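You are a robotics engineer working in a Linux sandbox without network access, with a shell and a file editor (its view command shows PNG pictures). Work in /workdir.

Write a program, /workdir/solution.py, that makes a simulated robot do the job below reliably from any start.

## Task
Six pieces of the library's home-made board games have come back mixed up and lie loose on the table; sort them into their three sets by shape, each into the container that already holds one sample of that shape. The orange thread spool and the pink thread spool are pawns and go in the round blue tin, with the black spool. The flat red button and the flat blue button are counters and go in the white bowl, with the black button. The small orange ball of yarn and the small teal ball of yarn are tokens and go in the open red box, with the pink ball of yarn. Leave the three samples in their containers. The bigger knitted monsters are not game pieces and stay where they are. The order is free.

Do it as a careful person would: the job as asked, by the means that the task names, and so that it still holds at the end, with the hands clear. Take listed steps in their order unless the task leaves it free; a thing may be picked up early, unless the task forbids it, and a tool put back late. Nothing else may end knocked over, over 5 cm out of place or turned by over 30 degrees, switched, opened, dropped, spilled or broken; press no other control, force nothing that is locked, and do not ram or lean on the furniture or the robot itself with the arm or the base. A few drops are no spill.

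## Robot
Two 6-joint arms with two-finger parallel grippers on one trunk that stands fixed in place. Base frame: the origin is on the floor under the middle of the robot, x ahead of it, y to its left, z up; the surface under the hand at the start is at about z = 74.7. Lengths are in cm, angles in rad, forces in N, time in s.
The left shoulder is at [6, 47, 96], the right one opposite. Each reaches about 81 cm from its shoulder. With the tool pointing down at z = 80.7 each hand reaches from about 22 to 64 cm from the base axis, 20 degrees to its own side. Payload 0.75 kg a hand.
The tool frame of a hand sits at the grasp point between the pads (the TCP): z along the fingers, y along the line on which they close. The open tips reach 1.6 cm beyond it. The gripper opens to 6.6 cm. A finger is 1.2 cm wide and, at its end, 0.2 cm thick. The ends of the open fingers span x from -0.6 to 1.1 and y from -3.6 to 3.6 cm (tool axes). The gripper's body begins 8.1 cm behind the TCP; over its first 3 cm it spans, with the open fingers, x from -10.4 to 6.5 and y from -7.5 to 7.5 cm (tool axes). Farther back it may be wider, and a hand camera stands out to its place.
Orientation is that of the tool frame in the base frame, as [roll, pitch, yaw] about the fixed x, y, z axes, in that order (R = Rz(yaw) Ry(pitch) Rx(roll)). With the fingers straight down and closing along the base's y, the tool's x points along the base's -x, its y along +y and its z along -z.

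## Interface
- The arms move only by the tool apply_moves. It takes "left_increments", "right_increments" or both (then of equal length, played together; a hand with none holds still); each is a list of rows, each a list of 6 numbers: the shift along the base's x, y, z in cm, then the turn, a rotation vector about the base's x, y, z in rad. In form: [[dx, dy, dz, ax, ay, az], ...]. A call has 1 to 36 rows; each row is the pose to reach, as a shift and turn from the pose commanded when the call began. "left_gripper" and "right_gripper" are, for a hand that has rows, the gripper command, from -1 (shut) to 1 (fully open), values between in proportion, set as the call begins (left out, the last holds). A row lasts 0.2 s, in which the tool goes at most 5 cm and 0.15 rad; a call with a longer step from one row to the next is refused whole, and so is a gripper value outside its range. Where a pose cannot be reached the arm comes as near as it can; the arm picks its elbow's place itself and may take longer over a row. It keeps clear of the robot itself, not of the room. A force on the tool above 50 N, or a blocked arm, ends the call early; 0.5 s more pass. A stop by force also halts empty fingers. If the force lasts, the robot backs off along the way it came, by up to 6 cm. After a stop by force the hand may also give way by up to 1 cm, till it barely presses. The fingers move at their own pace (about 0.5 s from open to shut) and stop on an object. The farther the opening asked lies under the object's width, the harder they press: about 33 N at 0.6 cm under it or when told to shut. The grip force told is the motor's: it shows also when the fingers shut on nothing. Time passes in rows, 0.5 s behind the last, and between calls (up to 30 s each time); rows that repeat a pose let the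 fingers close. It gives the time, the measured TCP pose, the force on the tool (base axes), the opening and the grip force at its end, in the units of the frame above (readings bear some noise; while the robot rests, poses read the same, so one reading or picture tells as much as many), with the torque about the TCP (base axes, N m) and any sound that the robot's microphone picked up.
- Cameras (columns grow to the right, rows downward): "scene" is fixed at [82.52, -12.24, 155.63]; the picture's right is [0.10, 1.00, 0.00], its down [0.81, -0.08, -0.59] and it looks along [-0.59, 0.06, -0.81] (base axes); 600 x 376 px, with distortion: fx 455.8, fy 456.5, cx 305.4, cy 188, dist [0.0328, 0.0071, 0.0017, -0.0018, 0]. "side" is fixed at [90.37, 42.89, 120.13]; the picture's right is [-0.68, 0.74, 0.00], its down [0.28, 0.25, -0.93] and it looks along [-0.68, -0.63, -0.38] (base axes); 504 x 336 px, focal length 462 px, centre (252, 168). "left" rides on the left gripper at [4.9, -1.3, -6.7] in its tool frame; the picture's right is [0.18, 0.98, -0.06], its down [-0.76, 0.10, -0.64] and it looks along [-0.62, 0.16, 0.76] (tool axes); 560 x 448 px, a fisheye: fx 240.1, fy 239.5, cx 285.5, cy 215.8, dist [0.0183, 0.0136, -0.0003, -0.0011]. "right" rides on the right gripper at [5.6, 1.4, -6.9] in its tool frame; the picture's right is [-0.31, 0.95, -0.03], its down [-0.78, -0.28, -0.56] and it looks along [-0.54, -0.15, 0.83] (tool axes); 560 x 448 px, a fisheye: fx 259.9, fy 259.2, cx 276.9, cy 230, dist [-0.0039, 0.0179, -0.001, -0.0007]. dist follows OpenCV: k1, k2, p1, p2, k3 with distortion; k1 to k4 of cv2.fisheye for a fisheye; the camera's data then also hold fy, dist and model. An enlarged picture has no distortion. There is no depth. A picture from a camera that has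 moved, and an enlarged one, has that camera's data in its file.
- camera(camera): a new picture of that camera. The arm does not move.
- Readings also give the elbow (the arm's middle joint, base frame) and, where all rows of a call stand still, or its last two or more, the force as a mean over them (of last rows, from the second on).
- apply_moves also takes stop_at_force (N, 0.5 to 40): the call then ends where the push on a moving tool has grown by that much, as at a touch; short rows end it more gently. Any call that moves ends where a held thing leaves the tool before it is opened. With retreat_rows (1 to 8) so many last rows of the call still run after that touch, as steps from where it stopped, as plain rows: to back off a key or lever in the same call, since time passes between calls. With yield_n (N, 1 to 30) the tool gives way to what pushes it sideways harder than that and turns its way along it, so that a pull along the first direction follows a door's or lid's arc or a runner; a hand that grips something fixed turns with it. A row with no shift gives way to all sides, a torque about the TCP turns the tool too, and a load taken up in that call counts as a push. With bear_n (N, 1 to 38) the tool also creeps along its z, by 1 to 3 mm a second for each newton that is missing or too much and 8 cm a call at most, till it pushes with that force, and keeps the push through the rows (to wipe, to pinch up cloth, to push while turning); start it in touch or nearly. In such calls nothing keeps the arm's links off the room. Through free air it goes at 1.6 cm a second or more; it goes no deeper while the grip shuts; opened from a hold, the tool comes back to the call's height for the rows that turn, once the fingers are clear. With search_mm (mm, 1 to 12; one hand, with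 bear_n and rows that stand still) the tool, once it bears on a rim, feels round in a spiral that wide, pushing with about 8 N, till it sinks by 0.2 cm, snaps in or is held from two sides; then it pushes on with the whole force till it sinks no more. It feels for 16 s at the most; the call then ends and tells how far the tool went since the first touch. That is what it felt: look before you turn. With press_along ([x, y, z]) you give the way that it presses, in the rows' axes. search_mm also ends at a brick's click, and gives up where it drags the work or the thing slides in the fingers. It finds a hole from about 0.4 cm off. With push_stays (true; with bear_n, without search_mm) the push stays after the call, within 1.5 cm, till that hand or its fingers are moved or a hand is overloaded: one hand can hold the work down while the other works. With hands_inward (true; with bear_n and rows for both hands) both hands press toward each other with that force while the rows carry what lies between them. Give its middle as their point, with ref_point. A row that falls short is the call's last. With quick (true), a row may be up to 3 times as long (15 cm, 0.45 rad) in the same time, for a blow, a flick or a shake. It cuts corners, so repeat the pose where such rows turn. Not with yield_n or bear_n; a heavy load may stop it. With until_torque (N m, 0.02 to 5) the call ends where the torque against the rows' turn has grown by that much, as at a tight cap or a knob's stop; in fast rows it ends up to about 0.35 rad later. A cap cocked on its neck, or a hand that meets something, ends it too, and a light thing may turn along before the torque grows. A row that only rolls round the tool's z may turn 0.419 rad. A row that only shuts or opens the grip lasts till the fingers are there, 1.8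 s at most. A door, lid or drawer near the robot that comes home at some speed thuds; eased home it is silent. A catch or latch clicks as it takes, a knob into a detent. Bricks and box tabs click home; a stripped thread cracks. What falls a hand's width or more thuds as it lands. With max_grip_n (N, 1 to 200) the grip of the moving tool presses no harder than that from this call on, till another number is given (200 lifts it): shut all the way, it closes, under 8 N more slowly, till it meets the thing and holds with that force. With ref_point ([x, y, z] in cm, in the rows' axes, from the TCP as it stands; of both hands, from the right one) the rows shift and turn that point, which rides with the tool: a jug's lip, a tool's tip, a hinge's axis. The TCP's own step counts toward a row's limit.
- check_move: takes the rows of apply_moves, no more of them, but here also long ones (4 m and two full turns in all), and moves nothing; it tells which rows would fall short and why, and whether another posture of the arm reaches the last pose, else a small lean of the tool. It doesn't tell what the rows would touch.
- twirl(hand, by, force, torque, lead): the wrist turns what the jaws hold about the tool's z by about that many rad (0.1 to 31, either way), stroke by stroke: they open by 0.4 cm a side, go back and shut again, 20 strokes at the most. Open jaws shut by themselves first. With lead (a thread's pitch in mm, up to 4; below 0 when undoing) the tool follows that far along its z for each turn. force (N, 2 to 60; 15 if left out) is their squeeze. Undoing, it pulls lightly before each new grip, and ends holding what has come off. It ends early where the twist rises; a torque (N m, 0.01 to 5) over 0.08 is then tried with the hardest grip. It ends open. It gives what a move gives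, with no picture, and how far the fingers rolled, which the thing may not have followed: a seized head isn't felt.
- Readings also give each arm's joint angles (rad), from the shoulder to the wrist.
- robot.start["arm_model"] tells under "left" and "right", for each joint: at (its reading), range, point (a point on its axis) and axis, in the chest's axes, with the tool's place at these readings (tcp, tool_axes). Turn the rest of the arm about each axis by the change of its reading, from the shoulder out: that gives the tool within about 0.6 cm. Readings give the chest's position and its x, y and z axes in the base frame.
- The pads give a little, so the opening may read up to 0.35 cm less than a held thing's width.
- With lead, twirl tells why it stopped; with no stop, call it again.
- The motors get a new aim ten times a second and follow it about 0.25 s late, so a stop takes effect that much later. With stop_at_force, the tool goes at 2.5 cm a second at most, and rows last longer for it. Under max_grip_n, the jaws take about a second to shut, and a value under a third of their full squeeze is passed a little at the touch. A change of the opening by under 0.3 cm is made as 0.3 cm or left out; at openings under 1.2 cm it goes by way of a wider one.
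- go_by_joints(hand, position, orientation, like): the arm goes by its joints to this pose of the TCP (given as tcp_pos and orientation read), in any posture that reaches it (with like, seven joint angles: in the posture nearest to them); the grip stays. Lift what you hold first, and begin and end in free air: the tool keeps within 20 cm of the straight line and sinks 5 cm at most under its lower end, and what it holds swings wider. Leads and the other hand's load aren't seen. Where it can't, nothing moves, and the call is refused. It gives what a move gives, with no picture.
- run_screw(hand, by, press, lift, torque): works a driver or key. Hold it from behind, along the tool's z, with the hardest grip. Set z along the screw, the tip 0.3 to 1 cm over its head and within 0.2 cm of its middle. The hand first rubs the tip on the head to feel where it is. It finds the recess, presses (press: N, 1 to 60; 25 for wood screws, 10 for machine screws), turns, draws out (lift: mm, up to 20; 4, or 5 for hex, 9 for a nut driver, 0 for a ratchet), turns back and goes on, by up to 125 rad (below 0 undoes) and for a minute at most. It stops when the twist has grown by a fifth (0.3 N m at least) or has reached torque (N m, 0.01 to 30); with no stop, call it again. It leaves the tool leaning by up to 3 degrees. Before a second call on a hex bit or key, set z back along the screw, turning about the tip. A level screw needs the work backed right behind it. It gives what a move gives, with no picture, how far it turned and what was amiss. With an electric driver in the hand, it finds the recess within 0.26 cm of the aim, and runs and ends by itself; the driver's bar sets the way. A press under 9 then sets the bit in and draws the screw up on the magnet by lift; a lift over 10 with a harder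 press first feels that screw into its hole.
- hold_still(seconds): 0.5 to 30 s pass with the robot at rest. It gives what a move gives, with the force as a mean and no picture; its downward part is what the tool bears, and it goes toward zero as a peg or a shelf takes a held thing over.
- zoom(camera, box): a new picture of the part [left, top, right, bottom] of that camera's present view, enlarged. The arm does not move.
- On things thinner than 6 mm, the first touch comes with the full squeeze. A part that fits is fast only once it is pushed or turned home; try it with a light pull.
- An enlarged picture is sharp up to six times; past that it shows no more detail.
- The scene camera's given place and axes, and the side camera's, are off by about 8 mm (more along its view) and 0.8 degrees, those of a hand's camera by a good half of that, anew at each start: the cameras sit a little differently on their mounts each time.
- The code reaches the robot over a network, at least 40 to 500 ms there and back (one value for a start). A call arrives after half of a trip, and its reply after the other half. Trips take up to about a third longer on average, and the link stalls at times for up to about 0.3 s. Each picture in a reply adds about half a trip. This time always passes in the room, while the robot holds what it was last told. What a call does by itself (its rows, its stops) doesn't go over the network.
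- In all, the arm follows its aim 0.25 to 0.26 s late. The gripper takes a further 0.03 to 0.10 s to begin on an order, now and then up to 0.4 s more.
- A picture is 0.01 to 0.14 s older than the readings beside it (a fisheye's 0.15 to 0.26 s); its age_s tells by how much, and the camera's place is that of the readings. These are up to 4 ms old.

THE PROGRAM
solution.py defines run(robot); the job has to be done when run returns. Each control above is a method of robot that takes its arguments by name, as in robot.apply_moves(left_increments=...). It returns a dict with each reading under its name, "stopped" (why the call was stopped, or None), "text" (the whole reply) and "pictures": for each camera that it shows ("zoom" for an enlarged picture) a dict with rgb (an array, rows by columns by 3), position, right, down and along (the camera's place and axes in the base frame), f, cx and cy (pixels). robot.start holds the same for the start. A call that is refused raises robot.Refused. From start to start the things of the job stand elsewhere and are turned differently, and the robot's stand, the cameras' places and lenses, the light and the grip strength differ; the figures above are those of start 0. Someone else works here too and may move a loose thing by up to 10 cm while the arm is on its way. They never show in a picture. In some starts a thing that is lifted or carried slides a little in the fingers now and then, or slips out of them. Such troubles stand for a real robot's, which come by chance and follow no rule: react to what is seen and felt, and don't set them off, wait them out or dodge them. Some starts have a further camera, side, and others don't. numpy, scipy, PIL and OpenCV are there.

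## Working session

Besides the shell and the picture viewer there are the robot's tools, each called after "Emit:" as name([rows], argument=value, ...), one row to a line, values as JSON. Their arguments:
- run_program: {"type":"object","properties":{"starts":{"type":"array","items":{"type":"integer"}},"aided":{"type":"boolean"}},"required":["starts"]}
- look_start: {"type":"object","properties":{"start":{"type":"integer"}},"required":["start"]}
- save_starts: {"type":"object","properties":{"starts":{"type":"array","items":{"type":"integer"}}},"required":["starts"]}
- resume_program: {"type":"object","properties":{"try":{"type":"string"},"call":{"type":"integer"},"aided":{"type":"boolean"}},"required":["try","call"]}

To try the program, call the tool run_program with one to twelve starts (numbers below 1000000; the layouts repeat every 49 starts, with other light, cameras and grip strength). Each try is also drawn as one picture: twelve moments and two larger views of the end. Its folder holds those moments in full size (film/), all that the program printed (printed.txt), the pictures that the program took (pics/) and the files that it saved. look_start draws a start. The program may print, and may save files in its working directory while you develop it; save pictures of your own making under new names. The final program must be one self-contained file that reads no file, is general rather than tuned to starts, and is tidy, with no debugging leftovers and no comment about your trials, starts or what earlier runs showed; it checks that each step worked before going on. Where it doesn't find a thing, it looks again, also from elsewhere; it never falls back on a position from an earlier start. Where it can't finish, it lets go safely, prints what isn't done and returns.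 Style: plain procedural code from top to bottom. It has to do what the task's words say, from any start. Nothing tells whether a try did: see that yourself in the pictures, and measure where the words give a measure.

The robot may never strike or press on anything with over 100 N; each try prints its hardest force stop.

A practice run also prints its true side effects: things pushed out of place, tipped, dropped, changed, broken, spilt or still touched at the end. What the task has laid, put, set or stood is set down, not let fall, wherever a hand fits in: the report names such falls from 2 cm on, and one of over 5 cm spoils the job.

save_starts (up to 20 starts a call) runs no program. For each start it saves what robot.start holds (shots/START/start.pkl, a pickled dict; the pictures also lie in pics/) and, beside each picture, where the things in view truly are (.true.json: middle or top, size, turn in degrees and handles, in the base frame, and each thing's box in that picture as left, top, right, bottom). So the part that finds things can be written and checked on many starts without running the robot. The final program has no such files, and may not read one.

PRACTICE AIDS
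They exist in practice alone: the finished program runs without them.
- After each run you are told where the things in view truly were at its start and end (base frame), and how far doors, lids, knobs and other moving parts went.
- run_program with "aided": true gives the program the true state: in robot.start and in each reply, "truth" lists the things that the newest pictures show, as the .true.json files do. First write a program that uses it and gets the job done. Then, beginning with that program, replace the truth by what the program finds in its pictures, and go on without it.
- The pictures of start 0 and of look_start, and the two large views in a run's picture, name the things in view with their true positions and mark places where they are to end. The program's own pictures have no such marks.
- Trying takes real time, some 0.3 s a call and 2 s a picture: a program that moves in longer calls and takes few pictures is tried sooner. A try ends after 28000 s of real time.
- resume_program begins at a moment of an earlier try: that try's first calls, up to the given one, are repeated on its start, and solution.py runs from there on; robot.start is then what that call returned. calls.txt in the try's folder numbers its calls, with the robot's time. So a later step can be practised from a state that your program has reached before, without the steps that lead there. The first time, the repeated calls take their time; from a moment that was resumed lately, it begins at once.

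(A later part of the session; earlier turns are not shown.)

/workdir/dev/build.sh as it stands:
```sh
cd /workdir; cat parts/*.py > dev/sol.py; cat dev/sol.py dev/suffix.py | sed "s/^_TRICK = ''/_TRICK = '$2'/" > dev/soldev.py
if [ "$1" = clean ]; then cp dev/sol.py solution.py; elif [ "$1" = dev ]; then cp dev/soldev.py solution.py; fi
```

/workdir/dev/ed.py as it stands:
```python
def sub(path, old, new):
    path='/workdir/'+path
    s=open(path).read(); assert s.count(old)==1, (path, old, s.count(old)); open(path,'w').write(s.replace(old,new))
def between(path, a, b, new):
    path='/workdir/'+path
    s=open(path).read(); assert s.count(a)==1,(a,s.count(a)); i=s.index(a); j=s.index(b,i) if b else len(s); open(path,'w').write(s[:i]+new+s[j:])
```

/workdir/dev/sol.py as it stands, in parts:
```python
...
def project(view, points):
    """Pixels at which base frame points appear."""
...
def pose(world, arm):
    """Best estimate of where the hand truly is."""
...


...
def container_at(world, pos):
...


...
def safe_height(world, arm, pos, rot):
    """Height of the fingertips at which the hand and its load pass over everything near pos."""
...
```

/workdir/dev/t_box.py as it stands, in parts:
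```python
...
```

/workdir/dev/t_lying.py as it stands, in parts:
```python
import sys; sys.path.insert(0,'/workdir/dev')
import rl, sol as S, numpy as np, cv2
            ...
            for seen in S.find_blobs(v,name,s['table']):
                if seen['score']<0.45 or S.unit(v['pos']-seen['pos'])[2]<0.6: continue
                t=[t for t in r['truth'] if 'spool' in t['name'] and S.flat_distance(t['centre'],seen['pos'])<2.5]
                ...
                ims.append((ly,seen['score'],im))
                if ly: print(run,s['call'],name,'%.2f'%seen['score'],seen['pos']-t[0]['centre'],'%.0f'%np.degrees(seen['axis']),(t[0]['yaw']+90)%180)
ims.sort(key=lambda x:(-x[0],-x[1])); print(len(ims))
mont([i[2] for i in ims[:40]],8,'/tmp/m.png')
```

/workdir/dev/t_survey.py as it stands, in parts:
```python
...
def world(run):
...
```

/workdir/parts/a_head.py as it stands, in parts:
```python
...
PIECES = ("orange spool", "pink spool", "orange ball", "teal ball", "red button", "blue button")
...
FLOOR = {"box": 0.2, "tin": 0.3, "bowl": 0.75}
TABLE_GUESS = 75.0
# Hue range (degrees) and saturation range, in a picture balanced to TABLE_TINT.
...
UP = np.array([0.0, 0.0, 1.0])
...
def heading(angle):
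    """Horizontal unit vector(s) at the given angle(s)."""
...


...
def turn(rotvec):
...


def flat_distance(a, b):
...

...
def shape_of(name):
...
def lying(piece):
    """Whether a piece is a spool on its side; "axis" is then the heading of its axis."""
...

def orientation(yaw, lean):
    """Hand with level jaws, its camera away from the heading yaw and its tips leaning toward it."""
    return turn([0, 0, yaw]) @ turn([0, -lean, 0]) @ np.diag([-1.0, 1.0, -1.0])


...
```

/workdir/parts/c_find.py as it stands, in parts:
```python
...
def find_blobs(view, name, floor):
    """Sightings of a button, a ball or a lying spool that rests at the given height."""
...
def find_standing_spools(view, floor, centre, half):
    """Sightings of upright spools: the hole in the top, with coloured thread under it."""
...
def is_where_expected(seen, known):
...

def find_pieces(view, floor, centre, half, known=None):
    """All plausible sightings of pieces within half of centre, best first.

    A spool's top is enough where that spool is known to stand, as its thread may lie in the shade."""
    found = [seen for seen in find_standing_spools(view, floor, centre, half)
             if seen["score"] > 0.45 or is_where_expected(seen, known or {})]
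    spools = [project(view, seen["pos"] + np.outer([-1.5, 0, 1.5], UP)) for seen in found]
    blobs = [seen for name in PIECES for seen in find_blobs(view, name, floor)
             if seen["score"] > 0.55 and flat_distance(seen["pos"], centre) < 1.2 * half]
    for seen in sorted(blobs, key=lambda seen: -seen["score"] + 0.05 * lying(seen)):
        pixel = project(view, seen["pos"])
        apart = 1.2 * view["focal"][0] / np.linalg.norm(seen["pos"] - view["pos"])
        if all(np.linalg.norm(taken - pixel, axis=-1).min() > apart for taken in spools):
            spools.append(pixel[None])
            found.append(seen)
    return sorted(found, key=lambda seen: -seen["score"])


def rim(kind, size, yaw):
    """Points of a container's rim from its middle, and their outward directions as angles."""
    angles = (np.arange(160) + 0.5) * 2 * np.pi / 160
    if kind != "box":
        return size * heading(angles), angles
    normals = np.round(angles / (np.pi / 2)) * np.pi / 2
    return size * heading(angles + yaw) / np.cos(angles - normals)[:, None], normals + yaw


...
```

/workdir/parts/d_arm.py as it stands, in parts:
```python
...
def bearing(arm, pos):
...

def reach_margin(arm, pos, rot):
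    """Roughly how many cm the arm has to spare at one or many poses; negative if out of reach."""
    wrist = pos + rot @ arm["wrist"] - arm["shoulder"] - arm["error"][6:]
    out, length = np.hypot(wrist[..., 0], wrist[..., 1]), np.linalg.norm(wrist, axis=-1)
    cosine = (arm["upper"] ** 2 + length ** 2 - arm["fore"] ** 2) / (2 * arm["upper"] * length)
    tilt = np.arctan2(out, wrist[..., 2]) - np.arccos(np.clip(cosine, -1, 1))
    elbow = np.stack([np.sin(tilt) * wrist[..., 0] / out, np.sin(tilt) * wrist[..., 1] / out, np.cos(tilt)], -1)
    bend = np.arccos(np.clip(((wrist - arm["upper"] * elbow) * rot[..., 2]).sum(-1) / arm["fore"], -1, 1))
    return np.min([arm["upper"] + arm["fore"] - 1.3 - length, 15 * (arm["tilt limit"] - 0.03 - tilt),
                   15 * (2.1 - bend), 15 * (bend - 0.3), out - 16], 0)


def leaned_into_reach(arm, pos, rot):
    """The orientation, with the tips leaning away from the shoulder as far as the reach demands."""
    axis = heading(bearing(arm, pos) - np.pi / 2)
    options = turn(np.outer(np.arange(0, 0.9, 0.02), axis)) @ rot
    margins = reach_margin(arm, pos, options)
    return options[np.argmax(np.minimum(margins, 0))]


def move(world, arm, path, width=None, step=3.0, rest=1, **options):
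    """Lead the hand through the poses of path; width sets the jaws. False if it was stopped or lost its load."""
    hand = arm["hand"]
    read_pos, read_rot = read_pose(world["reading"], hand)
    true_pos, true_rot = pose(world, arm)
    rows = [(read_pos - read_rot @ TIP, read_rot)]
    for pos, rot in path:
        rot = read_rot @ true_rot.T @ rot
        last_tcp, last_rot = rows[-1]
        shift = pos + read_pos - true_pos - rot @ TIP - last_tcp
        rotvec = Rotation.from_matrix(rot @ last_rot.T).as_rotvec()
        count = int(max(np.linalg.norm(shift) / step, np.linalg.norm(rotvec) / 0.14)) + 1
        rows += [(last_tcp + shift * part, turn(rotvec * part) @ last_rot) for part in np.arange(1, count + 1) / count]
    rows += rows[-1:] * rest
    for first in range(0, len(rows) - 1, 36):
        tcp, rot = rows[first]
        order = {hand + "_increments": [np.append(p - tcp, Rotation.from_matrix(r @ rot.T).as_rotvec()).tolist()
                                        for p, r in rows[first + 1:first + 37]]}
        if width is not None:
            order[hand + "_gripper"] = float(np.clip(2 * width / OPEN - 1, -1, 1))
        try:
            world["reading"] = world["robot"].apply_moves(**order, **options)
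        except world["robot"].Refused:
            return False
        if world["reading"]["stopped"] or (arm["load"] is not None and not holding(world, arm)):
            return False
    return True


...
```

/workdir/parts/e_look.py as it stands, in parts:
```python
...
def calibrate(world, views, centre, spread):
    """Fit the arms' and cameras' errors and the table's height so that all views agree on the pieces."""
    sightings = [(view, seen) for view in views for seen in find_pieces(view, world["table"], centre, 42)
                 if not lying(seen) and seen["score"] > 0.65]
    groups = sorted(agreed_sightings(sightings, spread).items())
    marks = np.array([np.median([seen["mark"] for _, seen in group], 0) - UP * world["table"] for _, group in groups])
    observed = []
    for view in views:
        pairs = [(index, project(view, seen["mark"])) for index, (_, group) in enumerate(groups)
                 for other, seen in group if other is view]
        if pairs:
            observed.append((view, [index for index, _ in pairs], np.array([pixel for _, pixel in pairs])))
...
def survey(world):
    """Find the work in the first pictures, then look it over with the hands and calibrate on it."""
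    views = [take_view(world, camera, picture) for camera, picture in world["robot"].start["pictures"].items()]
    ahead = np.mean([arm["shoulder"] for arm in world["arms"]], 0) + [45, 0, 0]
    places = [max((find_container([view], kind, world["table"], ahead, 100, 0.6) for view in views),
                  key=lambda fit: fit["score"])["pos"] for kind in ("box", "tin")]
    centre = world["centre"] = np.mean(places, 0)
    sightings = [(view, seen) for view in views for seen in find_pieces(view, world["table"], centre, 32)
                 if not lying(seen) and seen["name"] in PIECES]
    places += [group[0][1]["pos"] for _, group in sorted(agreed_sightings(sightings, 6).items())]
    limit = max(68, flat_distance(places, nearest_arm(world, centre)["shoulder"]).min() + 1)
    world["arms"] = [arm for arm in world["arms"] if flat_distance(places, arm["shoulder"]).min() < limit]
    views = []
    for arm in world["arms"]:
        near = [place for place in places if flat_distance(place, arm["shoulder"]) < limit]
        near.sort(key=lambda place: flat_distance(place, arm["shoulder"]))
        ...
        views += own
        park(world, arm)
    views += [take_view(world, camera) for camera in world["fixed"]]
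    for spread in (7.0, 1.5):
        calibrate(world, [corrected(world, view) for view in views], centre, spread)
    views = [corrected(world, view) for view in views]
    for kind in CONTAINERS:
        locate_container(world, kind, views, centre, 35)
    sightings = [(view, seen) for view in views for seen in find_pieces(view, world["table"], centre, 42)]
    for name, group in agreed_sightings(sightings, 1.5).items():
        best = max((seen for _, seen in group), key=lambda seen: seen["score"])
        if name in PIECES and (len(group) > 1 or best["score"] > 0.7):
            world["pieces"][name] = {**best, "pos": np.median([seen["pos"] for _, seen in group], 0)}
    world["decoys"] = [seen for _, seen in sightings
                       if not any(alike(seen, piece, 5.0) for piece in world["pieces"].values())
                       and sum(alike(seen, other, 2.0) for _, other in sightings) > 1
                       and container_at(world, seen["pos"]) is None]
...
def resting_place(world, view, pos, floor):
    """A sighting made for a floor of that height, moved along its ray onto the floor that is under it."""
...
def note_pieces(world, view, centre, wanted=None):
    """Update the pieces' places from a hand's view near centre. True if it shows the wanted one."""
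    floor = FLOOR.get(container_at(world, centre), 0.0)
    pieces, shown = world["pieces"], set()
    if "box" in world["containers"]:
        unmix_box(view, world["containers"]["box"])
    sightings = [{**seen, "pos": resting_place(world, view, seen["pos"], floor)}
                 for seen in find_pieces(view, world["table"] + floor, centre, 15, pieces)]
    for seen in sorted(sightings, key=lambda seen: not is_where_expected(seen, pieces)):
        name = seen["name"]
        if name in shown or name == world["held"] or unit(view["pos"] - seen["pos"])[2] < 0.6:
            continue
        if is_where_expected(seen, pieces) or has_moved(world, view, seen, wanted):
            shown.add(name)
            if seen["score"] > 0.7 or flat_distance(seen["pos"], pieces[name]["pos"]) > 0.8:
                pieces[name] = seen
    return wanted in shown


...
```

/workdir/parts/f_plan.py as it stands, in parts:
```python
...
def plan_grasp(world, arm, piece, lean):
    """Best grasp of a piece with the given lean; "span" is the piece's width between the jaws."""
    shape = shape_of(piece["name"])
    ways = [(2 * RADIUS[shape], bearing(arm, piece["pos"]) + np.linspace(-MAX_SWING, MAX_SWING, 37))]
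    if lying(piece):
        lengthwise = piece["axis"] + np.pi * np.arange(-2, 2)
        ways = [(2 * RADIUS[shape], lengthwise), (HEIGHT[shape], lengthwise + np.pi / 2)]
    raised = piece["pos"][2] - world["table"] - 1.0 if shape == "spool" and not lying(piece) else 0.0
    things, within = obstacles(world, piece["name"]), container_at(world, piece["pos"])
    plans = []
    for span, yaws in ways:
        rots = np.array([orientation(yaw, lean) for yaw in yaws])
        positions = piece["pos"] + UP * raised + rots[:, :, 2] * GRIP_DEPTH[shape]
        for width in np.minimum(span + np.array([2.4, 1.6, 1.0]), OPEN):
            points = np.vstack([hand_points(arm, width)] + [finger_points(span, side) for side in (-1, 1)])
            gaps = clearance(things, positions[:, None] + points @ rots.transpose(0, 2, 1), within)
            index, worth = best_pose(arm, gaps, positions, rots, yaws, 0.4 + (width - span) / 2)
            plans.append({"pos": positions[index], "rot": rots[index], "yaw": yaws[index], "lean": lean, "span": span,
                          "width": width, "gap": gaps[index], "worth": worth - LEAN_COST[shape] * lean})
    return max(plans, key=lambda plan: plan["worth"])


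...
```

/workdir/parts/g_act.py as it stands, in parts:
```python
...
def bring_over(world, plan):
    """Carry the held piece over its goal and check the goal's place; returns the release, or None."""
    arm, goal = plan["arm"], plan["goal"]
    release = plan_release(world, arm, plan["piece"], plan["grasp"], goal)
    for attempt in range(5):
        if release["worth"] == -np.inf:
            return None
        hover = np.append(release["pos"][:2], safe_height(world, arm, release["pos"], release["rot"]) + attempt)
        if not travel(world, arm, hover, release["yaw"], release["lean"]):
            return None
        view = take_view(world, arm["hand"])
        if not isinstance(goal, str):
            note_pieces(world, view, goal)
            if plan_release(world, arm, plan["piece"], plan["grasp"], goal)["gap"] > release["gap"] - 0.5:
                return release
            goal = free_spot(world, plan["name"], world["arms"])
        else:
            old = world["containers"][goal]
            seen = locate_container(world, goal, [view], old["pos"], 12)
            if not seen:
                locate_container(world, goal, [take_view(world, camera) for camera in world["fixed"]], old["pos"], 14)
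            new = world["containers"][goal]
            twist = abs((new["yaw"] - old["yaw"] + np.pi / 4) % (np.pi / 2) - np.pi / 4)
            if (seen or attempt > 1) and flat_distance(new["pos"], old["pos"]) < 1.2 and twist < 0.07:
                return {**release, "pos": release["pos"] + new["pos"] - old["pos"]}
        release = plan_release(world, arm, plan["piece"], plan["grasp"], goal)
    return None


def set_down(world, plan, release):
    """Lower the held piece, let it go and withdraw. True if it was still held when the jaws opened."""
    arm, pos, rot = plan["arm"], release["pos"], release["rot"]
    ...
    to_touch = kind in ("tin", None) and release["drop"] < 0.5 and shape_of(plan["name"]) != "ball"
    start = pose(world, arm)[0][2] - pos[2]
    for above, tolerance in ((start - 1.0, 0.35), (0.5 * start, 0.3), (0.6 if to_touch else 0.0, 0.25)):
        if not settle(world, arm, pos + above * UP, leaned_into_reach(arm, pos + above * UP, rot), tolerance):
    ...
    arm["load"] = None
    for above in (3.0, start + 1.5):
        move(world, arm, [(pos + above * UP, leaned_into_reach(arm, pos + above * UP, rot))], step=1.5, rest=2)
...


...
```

```bash
cd /workdir && python3 dev/t_box.py tin 008 009 010 011 | cut -c5-; python3 dev/t_box.py bowl 008 009 010 011 | cut -c5-; python3 - <<'E'
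import pickle, numpy as np
np.set_printoptions(precision=2,suppress=True,linewidth=220)
log=pickle.load(open('/workdir/runs/011_start65/log.pkl','rb'))
print(log[0][2]['arm_model']['left']['range'])
for i in range(76,100):
    n,k,r=log[i]
    if n=='apply_moves': print(i,r['left_tcp_pos'],r['left_orientation'],r['left_joint angles'],r['left_force'])
E
grep -A2 -E "^#(77|96) transfer" runs/011_start65/printed.txt
```

```text
start3 56:[ 0.15 -0.25] 0.52; 81:[ 0.   -0.25] 0.52
start4 33:[ 0.   -0.15] 0.55; 58:[-0.15  0.  ] 0.63
start5 56:[0.3 0. ] 0.50; 83:[ 0.05 -0.4 ] 0.52
start6 56:[0. 0.] 0.55; 81:[0. 0.] 0.58
start7 56:[0. 0.] 0.52; 85:[-0.15  0.  ] 0.52
start8 59:[0.15 0.  ] 0.54; 185:[-0.1  -0.15] 0.54
start10 56:[0.15 0.  ] 0.53; 97:[0.15 0.  ] 0.54
start11 34:[-0.15  0.  ] 0.49; 65:[-0.15  0.  ] 0.51
start12 56:[-0.1  -0.15] 0.54; 86:[0.05 0.  ] 0.57
start14 71:[ 0.15 -0.15] 0.49; 98:[-0.25 -0.3 ] 0.49
start15 36:[ 0.   -0.15] 0.60; 62:[-0.15  0.  ] 0.66
start17 56:[-0.1  0. ] 0.55; 81:[-0.1  0. ] 0.64
start18 68:[0.15 0.  ] 0.47; 95:[0.3 0. ] 0.55
start19 56:[ 0.15 -0.15] 0.52; 82:[ 0.   -0.15] 0.53
start9 58:[ 0.15 -0.15] 0.48; 84:[ 0.15 -0.15] 0.53
start49 316:[ 0.15 -0.3 ] 0.48
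start50 73:[ 0.25 -0.25] 0.47; 114:[0.15 0.4 ] 0.38
start62 71:[0.3 0. ] 0.50; 133:[0.05 0.4 ] 0.46
start65 
start51 99:[ 0.15 -0.05] 0.46; 264:[-0.5  0.6] 0.34
start52 324:[ 0.   -0.15] 0.52; 391:[ 0.   -0.15] 0.52
start53 63:[0. 0.] 0.51; 128:[0. 0.] 0.59
start65 107:[ 0.   -0.25] 0.50; 148:[-0.15  0.15] 0.48
start3 139:[-0.25 -0.25] 0.47; 171:[ 0.  -0.2] 0.60
start4 133:[0.15 0.  ] 0.48; 157:[0.15 0.  ] 0.49
start5 176:[0. 0.] 0.58; 259:[0. 0.] 0.59
start6 206:[ 0.   -0.15] 0.61; 235:[-0.05 -0.1 ] 0.56
start7 181:[0. 0.] 0.56; 208:[0. 0.] 0.55
start8 133:[0.   0.25] 0.59; 163:[ 0.   -0.15] 0.58
start10 157:[ 0.   -0.15] 0.59; 270:[0. 0.] 0.57
start11 144:[0.   0.15] 0.57; 171:[-0.15  0.15] 0.55
start12 166:[-0.15  0.1 ] 0.53; 194:[-0.15 -0.15] 0.60
start14 200:[-0.15 -0.15] 0.47; 228:[0. 0.] 0.46
start15 133:[-0.15  0.15] 0.61; 161:[-0.15  0.15] 0.61
start17 140:[-0.25 -0.15] 0.61; 247:[-0.25 -0.15] 0.58
start18 168:[-0.15  0.1 ] 0.55; 200:[ 0.05 -0.05] 0.58
start19 167:[-0.15  0.1 ] 0.53; 194:[-0.15  0.1 ] 0.54
start9 159:[-0.15  0.  ] 0.58; 185:[-0.15  0.  ] 0.59
start49 214:[0.25 0.25] 0.47; 271:[0.25 0.25] 0.49
start50 239:[ 0.1  -0.25] 0.61; 290:[ 0.1  -0.25] 0.60
start62 225:[0.15 0.  ] 0.58; 350:[0.15 0.  ] 0.57
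start65 379:[-0.15 -0.  ] 0.55; 409:[-0.15  0.1 ] 0.50
start51 215:[-0.15  0.  ] 0.48; 242:[-0.05  0.  ] 0.50
start52 125:[-0.15  0.  ] 0.44; 156:[-0.15  0.  ] 0.57
start53 201:[0. 0.] 0.56; 227:[0. 0.] 0.54
start65 236:[-0.1   0.15] 0.49; 268:[-0.25  0.1 ] 0.57
[[-3.05433, 3.05433], [-1.81514, 1.22173], [0.0, 0.0], [0.03491, 3.10669], [-3.05433, 3.05433], [-1.8326, 2.19911], [-3.05433, 3.05433]]
76 [30.29, 25.27, 85.17] [3.114, 0.508, -3.122] [0.995, 0.054, 0.0, 2.391, -0.843, 0.609, 1.707] [-1.2, 1.9, 5.3]
78 [30.24, 25.41, 83.94] [3.114, 0.735, 2.4] [0.747, 0.012, 0.0, 2.691, -3.035, 0.297, 3.042] [4.5, -8.2, -9.5]
79 [30.15, 25.39, 83.92] [3.112, 0.731, 2.391] [0.747, 0.012, 0.0, 2.691, -3.047, 0.293, 3.049] [3.0, -4.6, -7.1]
81 [29.85, 25.62, 88.44] [3.119, 0.717, 2.382] [0.737, -0.204, 0.0, 2.653, -2.784, 0.028, 2.766] [-3.0, -3.5, -10.1]
82 [29.89, 25.57, 88.7] [3.124, 0.724, 2.393] [0.737, -0.211, 0.0, 2.653, -2.742, 0.024, 2.731] [-4.2, -3.5, -9.8]
83 [29.89, 25.57, 88.7] [3.124, 0.724, 2.393] [0.737, -0.211, 0.0, 2.653, -2.742, 0.024, 2.731] [-3.4, -3.2, -9.8]
85 [29.91, 25.81, 89.12] [3.124, 0.768, 2.485] [0.796, -0.229, 0.0, 2.676, -2.101, 0.131, 2.206] [-2.0, -1.8, -3.5]
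86 [29.89, 25.8, 89.14] [3.129, 0.75, 2.505] [0.803, -0.229, 0.0, 2.665, -1.845, 0.129, 1.969] [-0.7, -0.6, -2.9]
88 [30.1, 25.4, 89.53] [-3.135, 0.787, 2.518] [0.805, -0.229, 0.0, 2.669, -2.147, 0.143, 2.278] [7.6, -7.5, -0.2]
89 [30.21, 25.76, 89.33] [3.14, 0.763, 2.497] [0.778, -0.229, 0.0, 2.663, -2.053, 0.106, 2.154] [-5.0, -0.6, -4.1]
91 [30.27, 25.7, 89.41] [-3.137, 0.77, 2.503] [0.778, -0.229, 0.0, 2.663, -2.117, 0.108, 2.218] [1.0, -1.8, 0.1]
92 [30.31, 26.08, 89.33] [3.136, 0.756, 2.499] [0.766, -0.236, 0.0, 2.663, -1.955, 0.098, 2.047] [-0.9, -5.8, -3.0]
94 [19.12, 26.43, 94.48] [3.128, 0.14, 3.051] [1.107, -0.342, 0.0, 2.325, -0.141, 1.101, 1.077] [-3.3, 8.6, -6.0]
95 [18.91, 26.45, 92.32] [3.122, 0.117, 3.061] [1.1, -0.297, 0.0, 2.363, -0.126, 1.035, 1.082] [0.1, -1.8, 6.8]
97 [31.36, 26.45, 85.35] [3.137, 0.443, 1.584] [0.445, 0.058, 0.0, 2.346, 0.688, 0.644, -1.649] [-11.4, 3.2, 0.9]
98 [31.16, 25.7, 83.38] [-3.124, 0.463, 1.573] [0.452, 0.134, 0.0, 2.346, 0.785, 0.616, -1.765] [0.2, 1.0, 6.1]
#77 transfer t=133 left orange spool[31.05 25.34 75.48] LYING 0.00 0.92 -> tin
   grasp [31.05 25.02 74.86] yaw -1.57 lean 0.48 w 5.3 gap 1.13
   release [45.56 20.35 76.26] yaw -1.31 lean 0.48 w 5.3 gap 1.32 drop 1.1
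--
#96 transfer t=153 left orange spool[31.13 25.36 75.48] LYING 0.00 0.91 -> tin
   grasp [31.13 25.04 74.86] yaw -1.57 lean 0.48 w 5.3 gap 1.05
   release [45.56 20.35 76.26] yaw -1.31 lean 0.48 w 5.3 gap 1.32 drop 1.1
```

```bash
cd /workdir && cat > /tmp/e.py <<'E'
import sys; sys.path.insert(0,'/workdir/dev')
from ed import *
between('parts/c_find.py','def find_pieces(','def rim(','''def find_pieces(view, floor, centre, half, known):
    """All plausible sightings of pieces within half of centre, likeliest first; known holds their last places.

    A spool's top is enough where that spool is known to stand, as its thread may lie in the shade."""
    candidates = [seen for seen in find_standing_spools(view, floor, centre, half)
                  if seen["score"] > 0.45 or is_where_expected(seen, known)]
    candidates += [seen for name in PIECES for seen in find_blobs(view, name, floor)
                   if seen["score"] > 0.55 and flat_distance(seen["pos"], centre) < 1.2 * half]
    candidates.sort(key=lambda seen: -seen["score"] - 0.2 * standing(seen) - 0.05 * lying(seen)
                    - 2 * is_where_expected(seen, known))
    found, taken = [], []
    for seen in candidates:
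        pixel = project(view, seen["pos"])
        apart = 1.2 * view["focal"][0] / np.linalg.norm(seen["pos"] - view["pos"])
        if is_where_expected(seen, known) or all(np.linalg.norm(other - pixel) > apart for other in taken):
            found.append(seen)
            taken.extend(project(view, seen["pos"] + np.outer([-1.5, 0, 1.5], UP) * standing(seen)))
    return found


''')
sub('parts/a_head.py','''def orientation(yaw''','''def standing(piece):
    return shape_of(piece["name"]) == "spool" and not lying(piece)


def orientation(yaw''')
sub('parts/f_plan.py','if shape == "spool" and not lying(piece) else','if standing(piece) else')
sub('parts/e_look.py','''centre, 42)
                 if not lying''','''centre, 42, {})
                 if not lying''')
sub('parts/e_look.py','centre, 32)','centre, 32, {})')
sub('parts/e_look.py','centre, 42)]','centre, 42, {})]')
between('parts/e_look.py','''    sightings = [{**seen, "pos": resting_place''','''        if name in shown''','''    for seen in find_pieces(view, world["table"] + floor, centre, 15, pieces):
        name, seen["pos"] = seen["name"], resting_place(world, view, seen["pos"], floor)
''')
between('parts/d_arm.py','def reach_margin(','def move(','''def reach_margin(arm, pos, rot):
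    """Roughly how many cm the arm has to spare at one or many poses; negative if out of reach.

    The wrist has to stay bent downward, since it flips over when it is stretched."""
    wrist = pos + rot @ arm["wrist"] - arm["shoulder"] - arm["error"][6:]
    out, length = np.hypot(wrist[..., 0], wrist[..., 1]), np.linalg.norm(wrist, axis=-1)
    cosine = (arm["upper"] ** 2 + length ** 2 - arm["fore"] ** 2) / (2 * arm["upper"] * length)
    tilt = np.arctan2(out, wrist[..., 2]) - np.arccos(np.clip(cosine, -1, 1))
    fore_out = (out - arm["upper"] * np.sin(tilt)) / arm["fore"]
    fore_up = (wrist[..., 2] - arm["upper"] * np.cos(tilt)) / arm["fore"]
    tool_out, tool_up = (rot[..., :2, 2] * wrist[..., :2]).sum(-1) / out, rot[..., 2, 2]
    bend = np.arccos(np.clip(tool_out * fore_out + tool_up * fore_up, -1, 1))
    downward = tool_out * fore_up - tool_up * fore_out
    return np.min([arm["upper"] + arm["fore"] - 1.3 - length, 15 * (arm["tilt limit"] - 0.03 - tilt),
                   15 * (2.1 - bend), 15 * (downward - 0.27), out - 16], 0)


def leaned_into_reach(arm, pos, rot):
    """The orientation, with the tips leaning away from the shoulder or toward it as far as the reach demands."""
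    angles = sorted(np.arange(-25, 45) * 0.02, key=abs)
    options = turn(np.outer(angles, heading(bearing(arm, pos) - np.pi / 2))) @ rot
    return options[np.argmax(np.minimum(reach_margin(arm, pos, options), 0))]


''')
E
python3 /tmp/e.py; sh dev/build.sh; sed -i "s/seen\['score'\]<0.45/seen['score']<0.2/; s/ims.sort(key=lambda x:(-x\[0\],-x\[1\]))/ims=[i for i in ims if i[0]][::2]/; s/if ly: print/if 0: print/" dev/t_lying.py; python3 dev/t_lying.py 011_start52:212-236 011_start52:330-376 011_start65:77-160 011_start51:77-135 011_start53:50-100
```

```text
37
```

View /tmp/m.png

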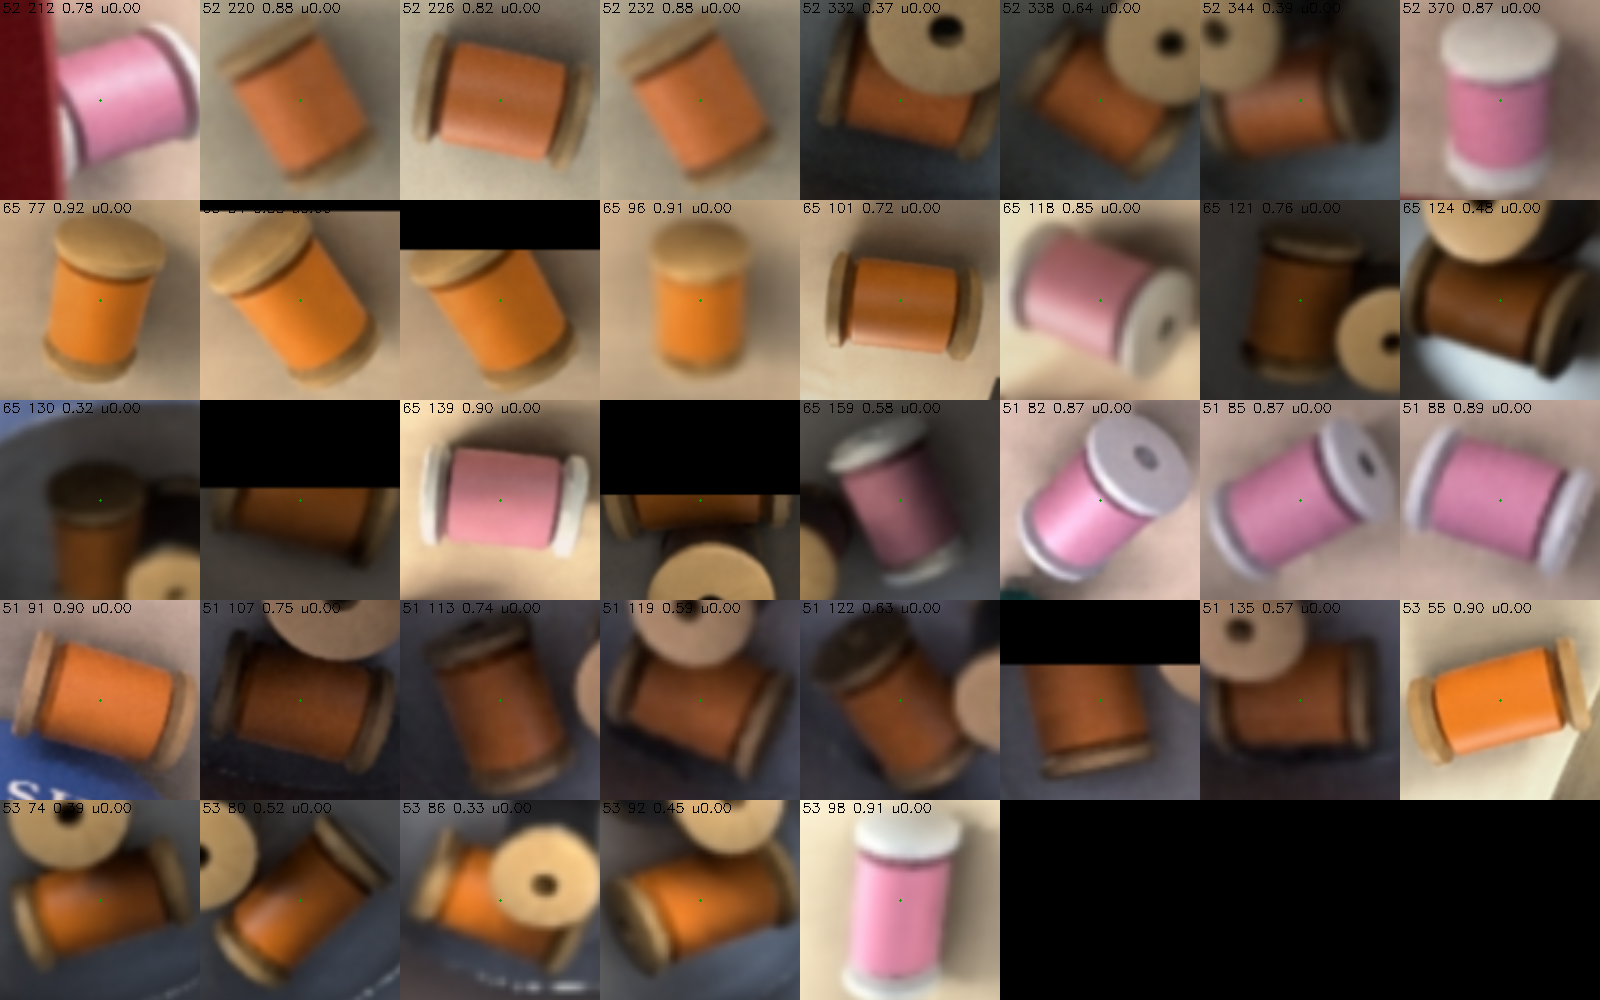

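```bash
cd /workdir && cat > /tmp/e.py <<'E'
import sys; sys.path.insert(0,'/workdir/dev')
from ed import *
between('parts/c_find.py','''
    A spool's top is enough''','''    candidates.sort(''','''
    Less evidence will do where a spool is known to be, as its thread may be hidden or in the shade."""
    candidates = find_standing_spools(view, floor, centre, half)
    candidates += [seen for name in PIECES for seen in find_blobs(view, name, floor)
                   if seen["score"] > (0.3 if lying(seen) else 0.55) and flat_distance(seen["pos"], centre) < 1.2 * half]
    candidates = [seen for seen in candidates
                  if seen["score"] > (0.45 if standing(seen) else 0.55) or is_where_expected(seen, known)]
''')
sub('parts/g_act.py','''        hover = np.append(release["pos"][:2], safe_height(world, arm, release["pos"], release["rot"]) + attempt)
''','''        height = safe_height(world, arm, release["pos"], release["rot"]) + attempt
        hover = np.append(release["pos"][:2], height + RIM_VIEW.get(container_at(world, release["pos"]), 0.0))
''')
sub('parts/a_head.py','TABLE_GUESS =','''# How much higher than it has to the hand must hover to see a container's far rim past its load.
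RIM_VIEW = {"box": 5.0, "tin": 1.0, "bowl": 0.0}
TABLE_GUESS =''')
sub('parts/g_act.py','''    start = pose(world, arm)[0][2] - pos[2]
    for above, tolerance in ((start - 1.0, 0.35), (0.5 * start, 0.3),''','''    clear = safe_height(world, arm, pos, rot) - pos[2]
    for above, tolerance in ((clear - 1.0, 0.35), (0.5 * clear, 0.3),''')
sub('parts/g_act.py','(3.0, start + 1.5)','(3.0, clear + 1.5)')
E
python3 /tmp/e.py; sh dev/build.sh dev; python3 -c "import solution"
```

```text
(no output)
```

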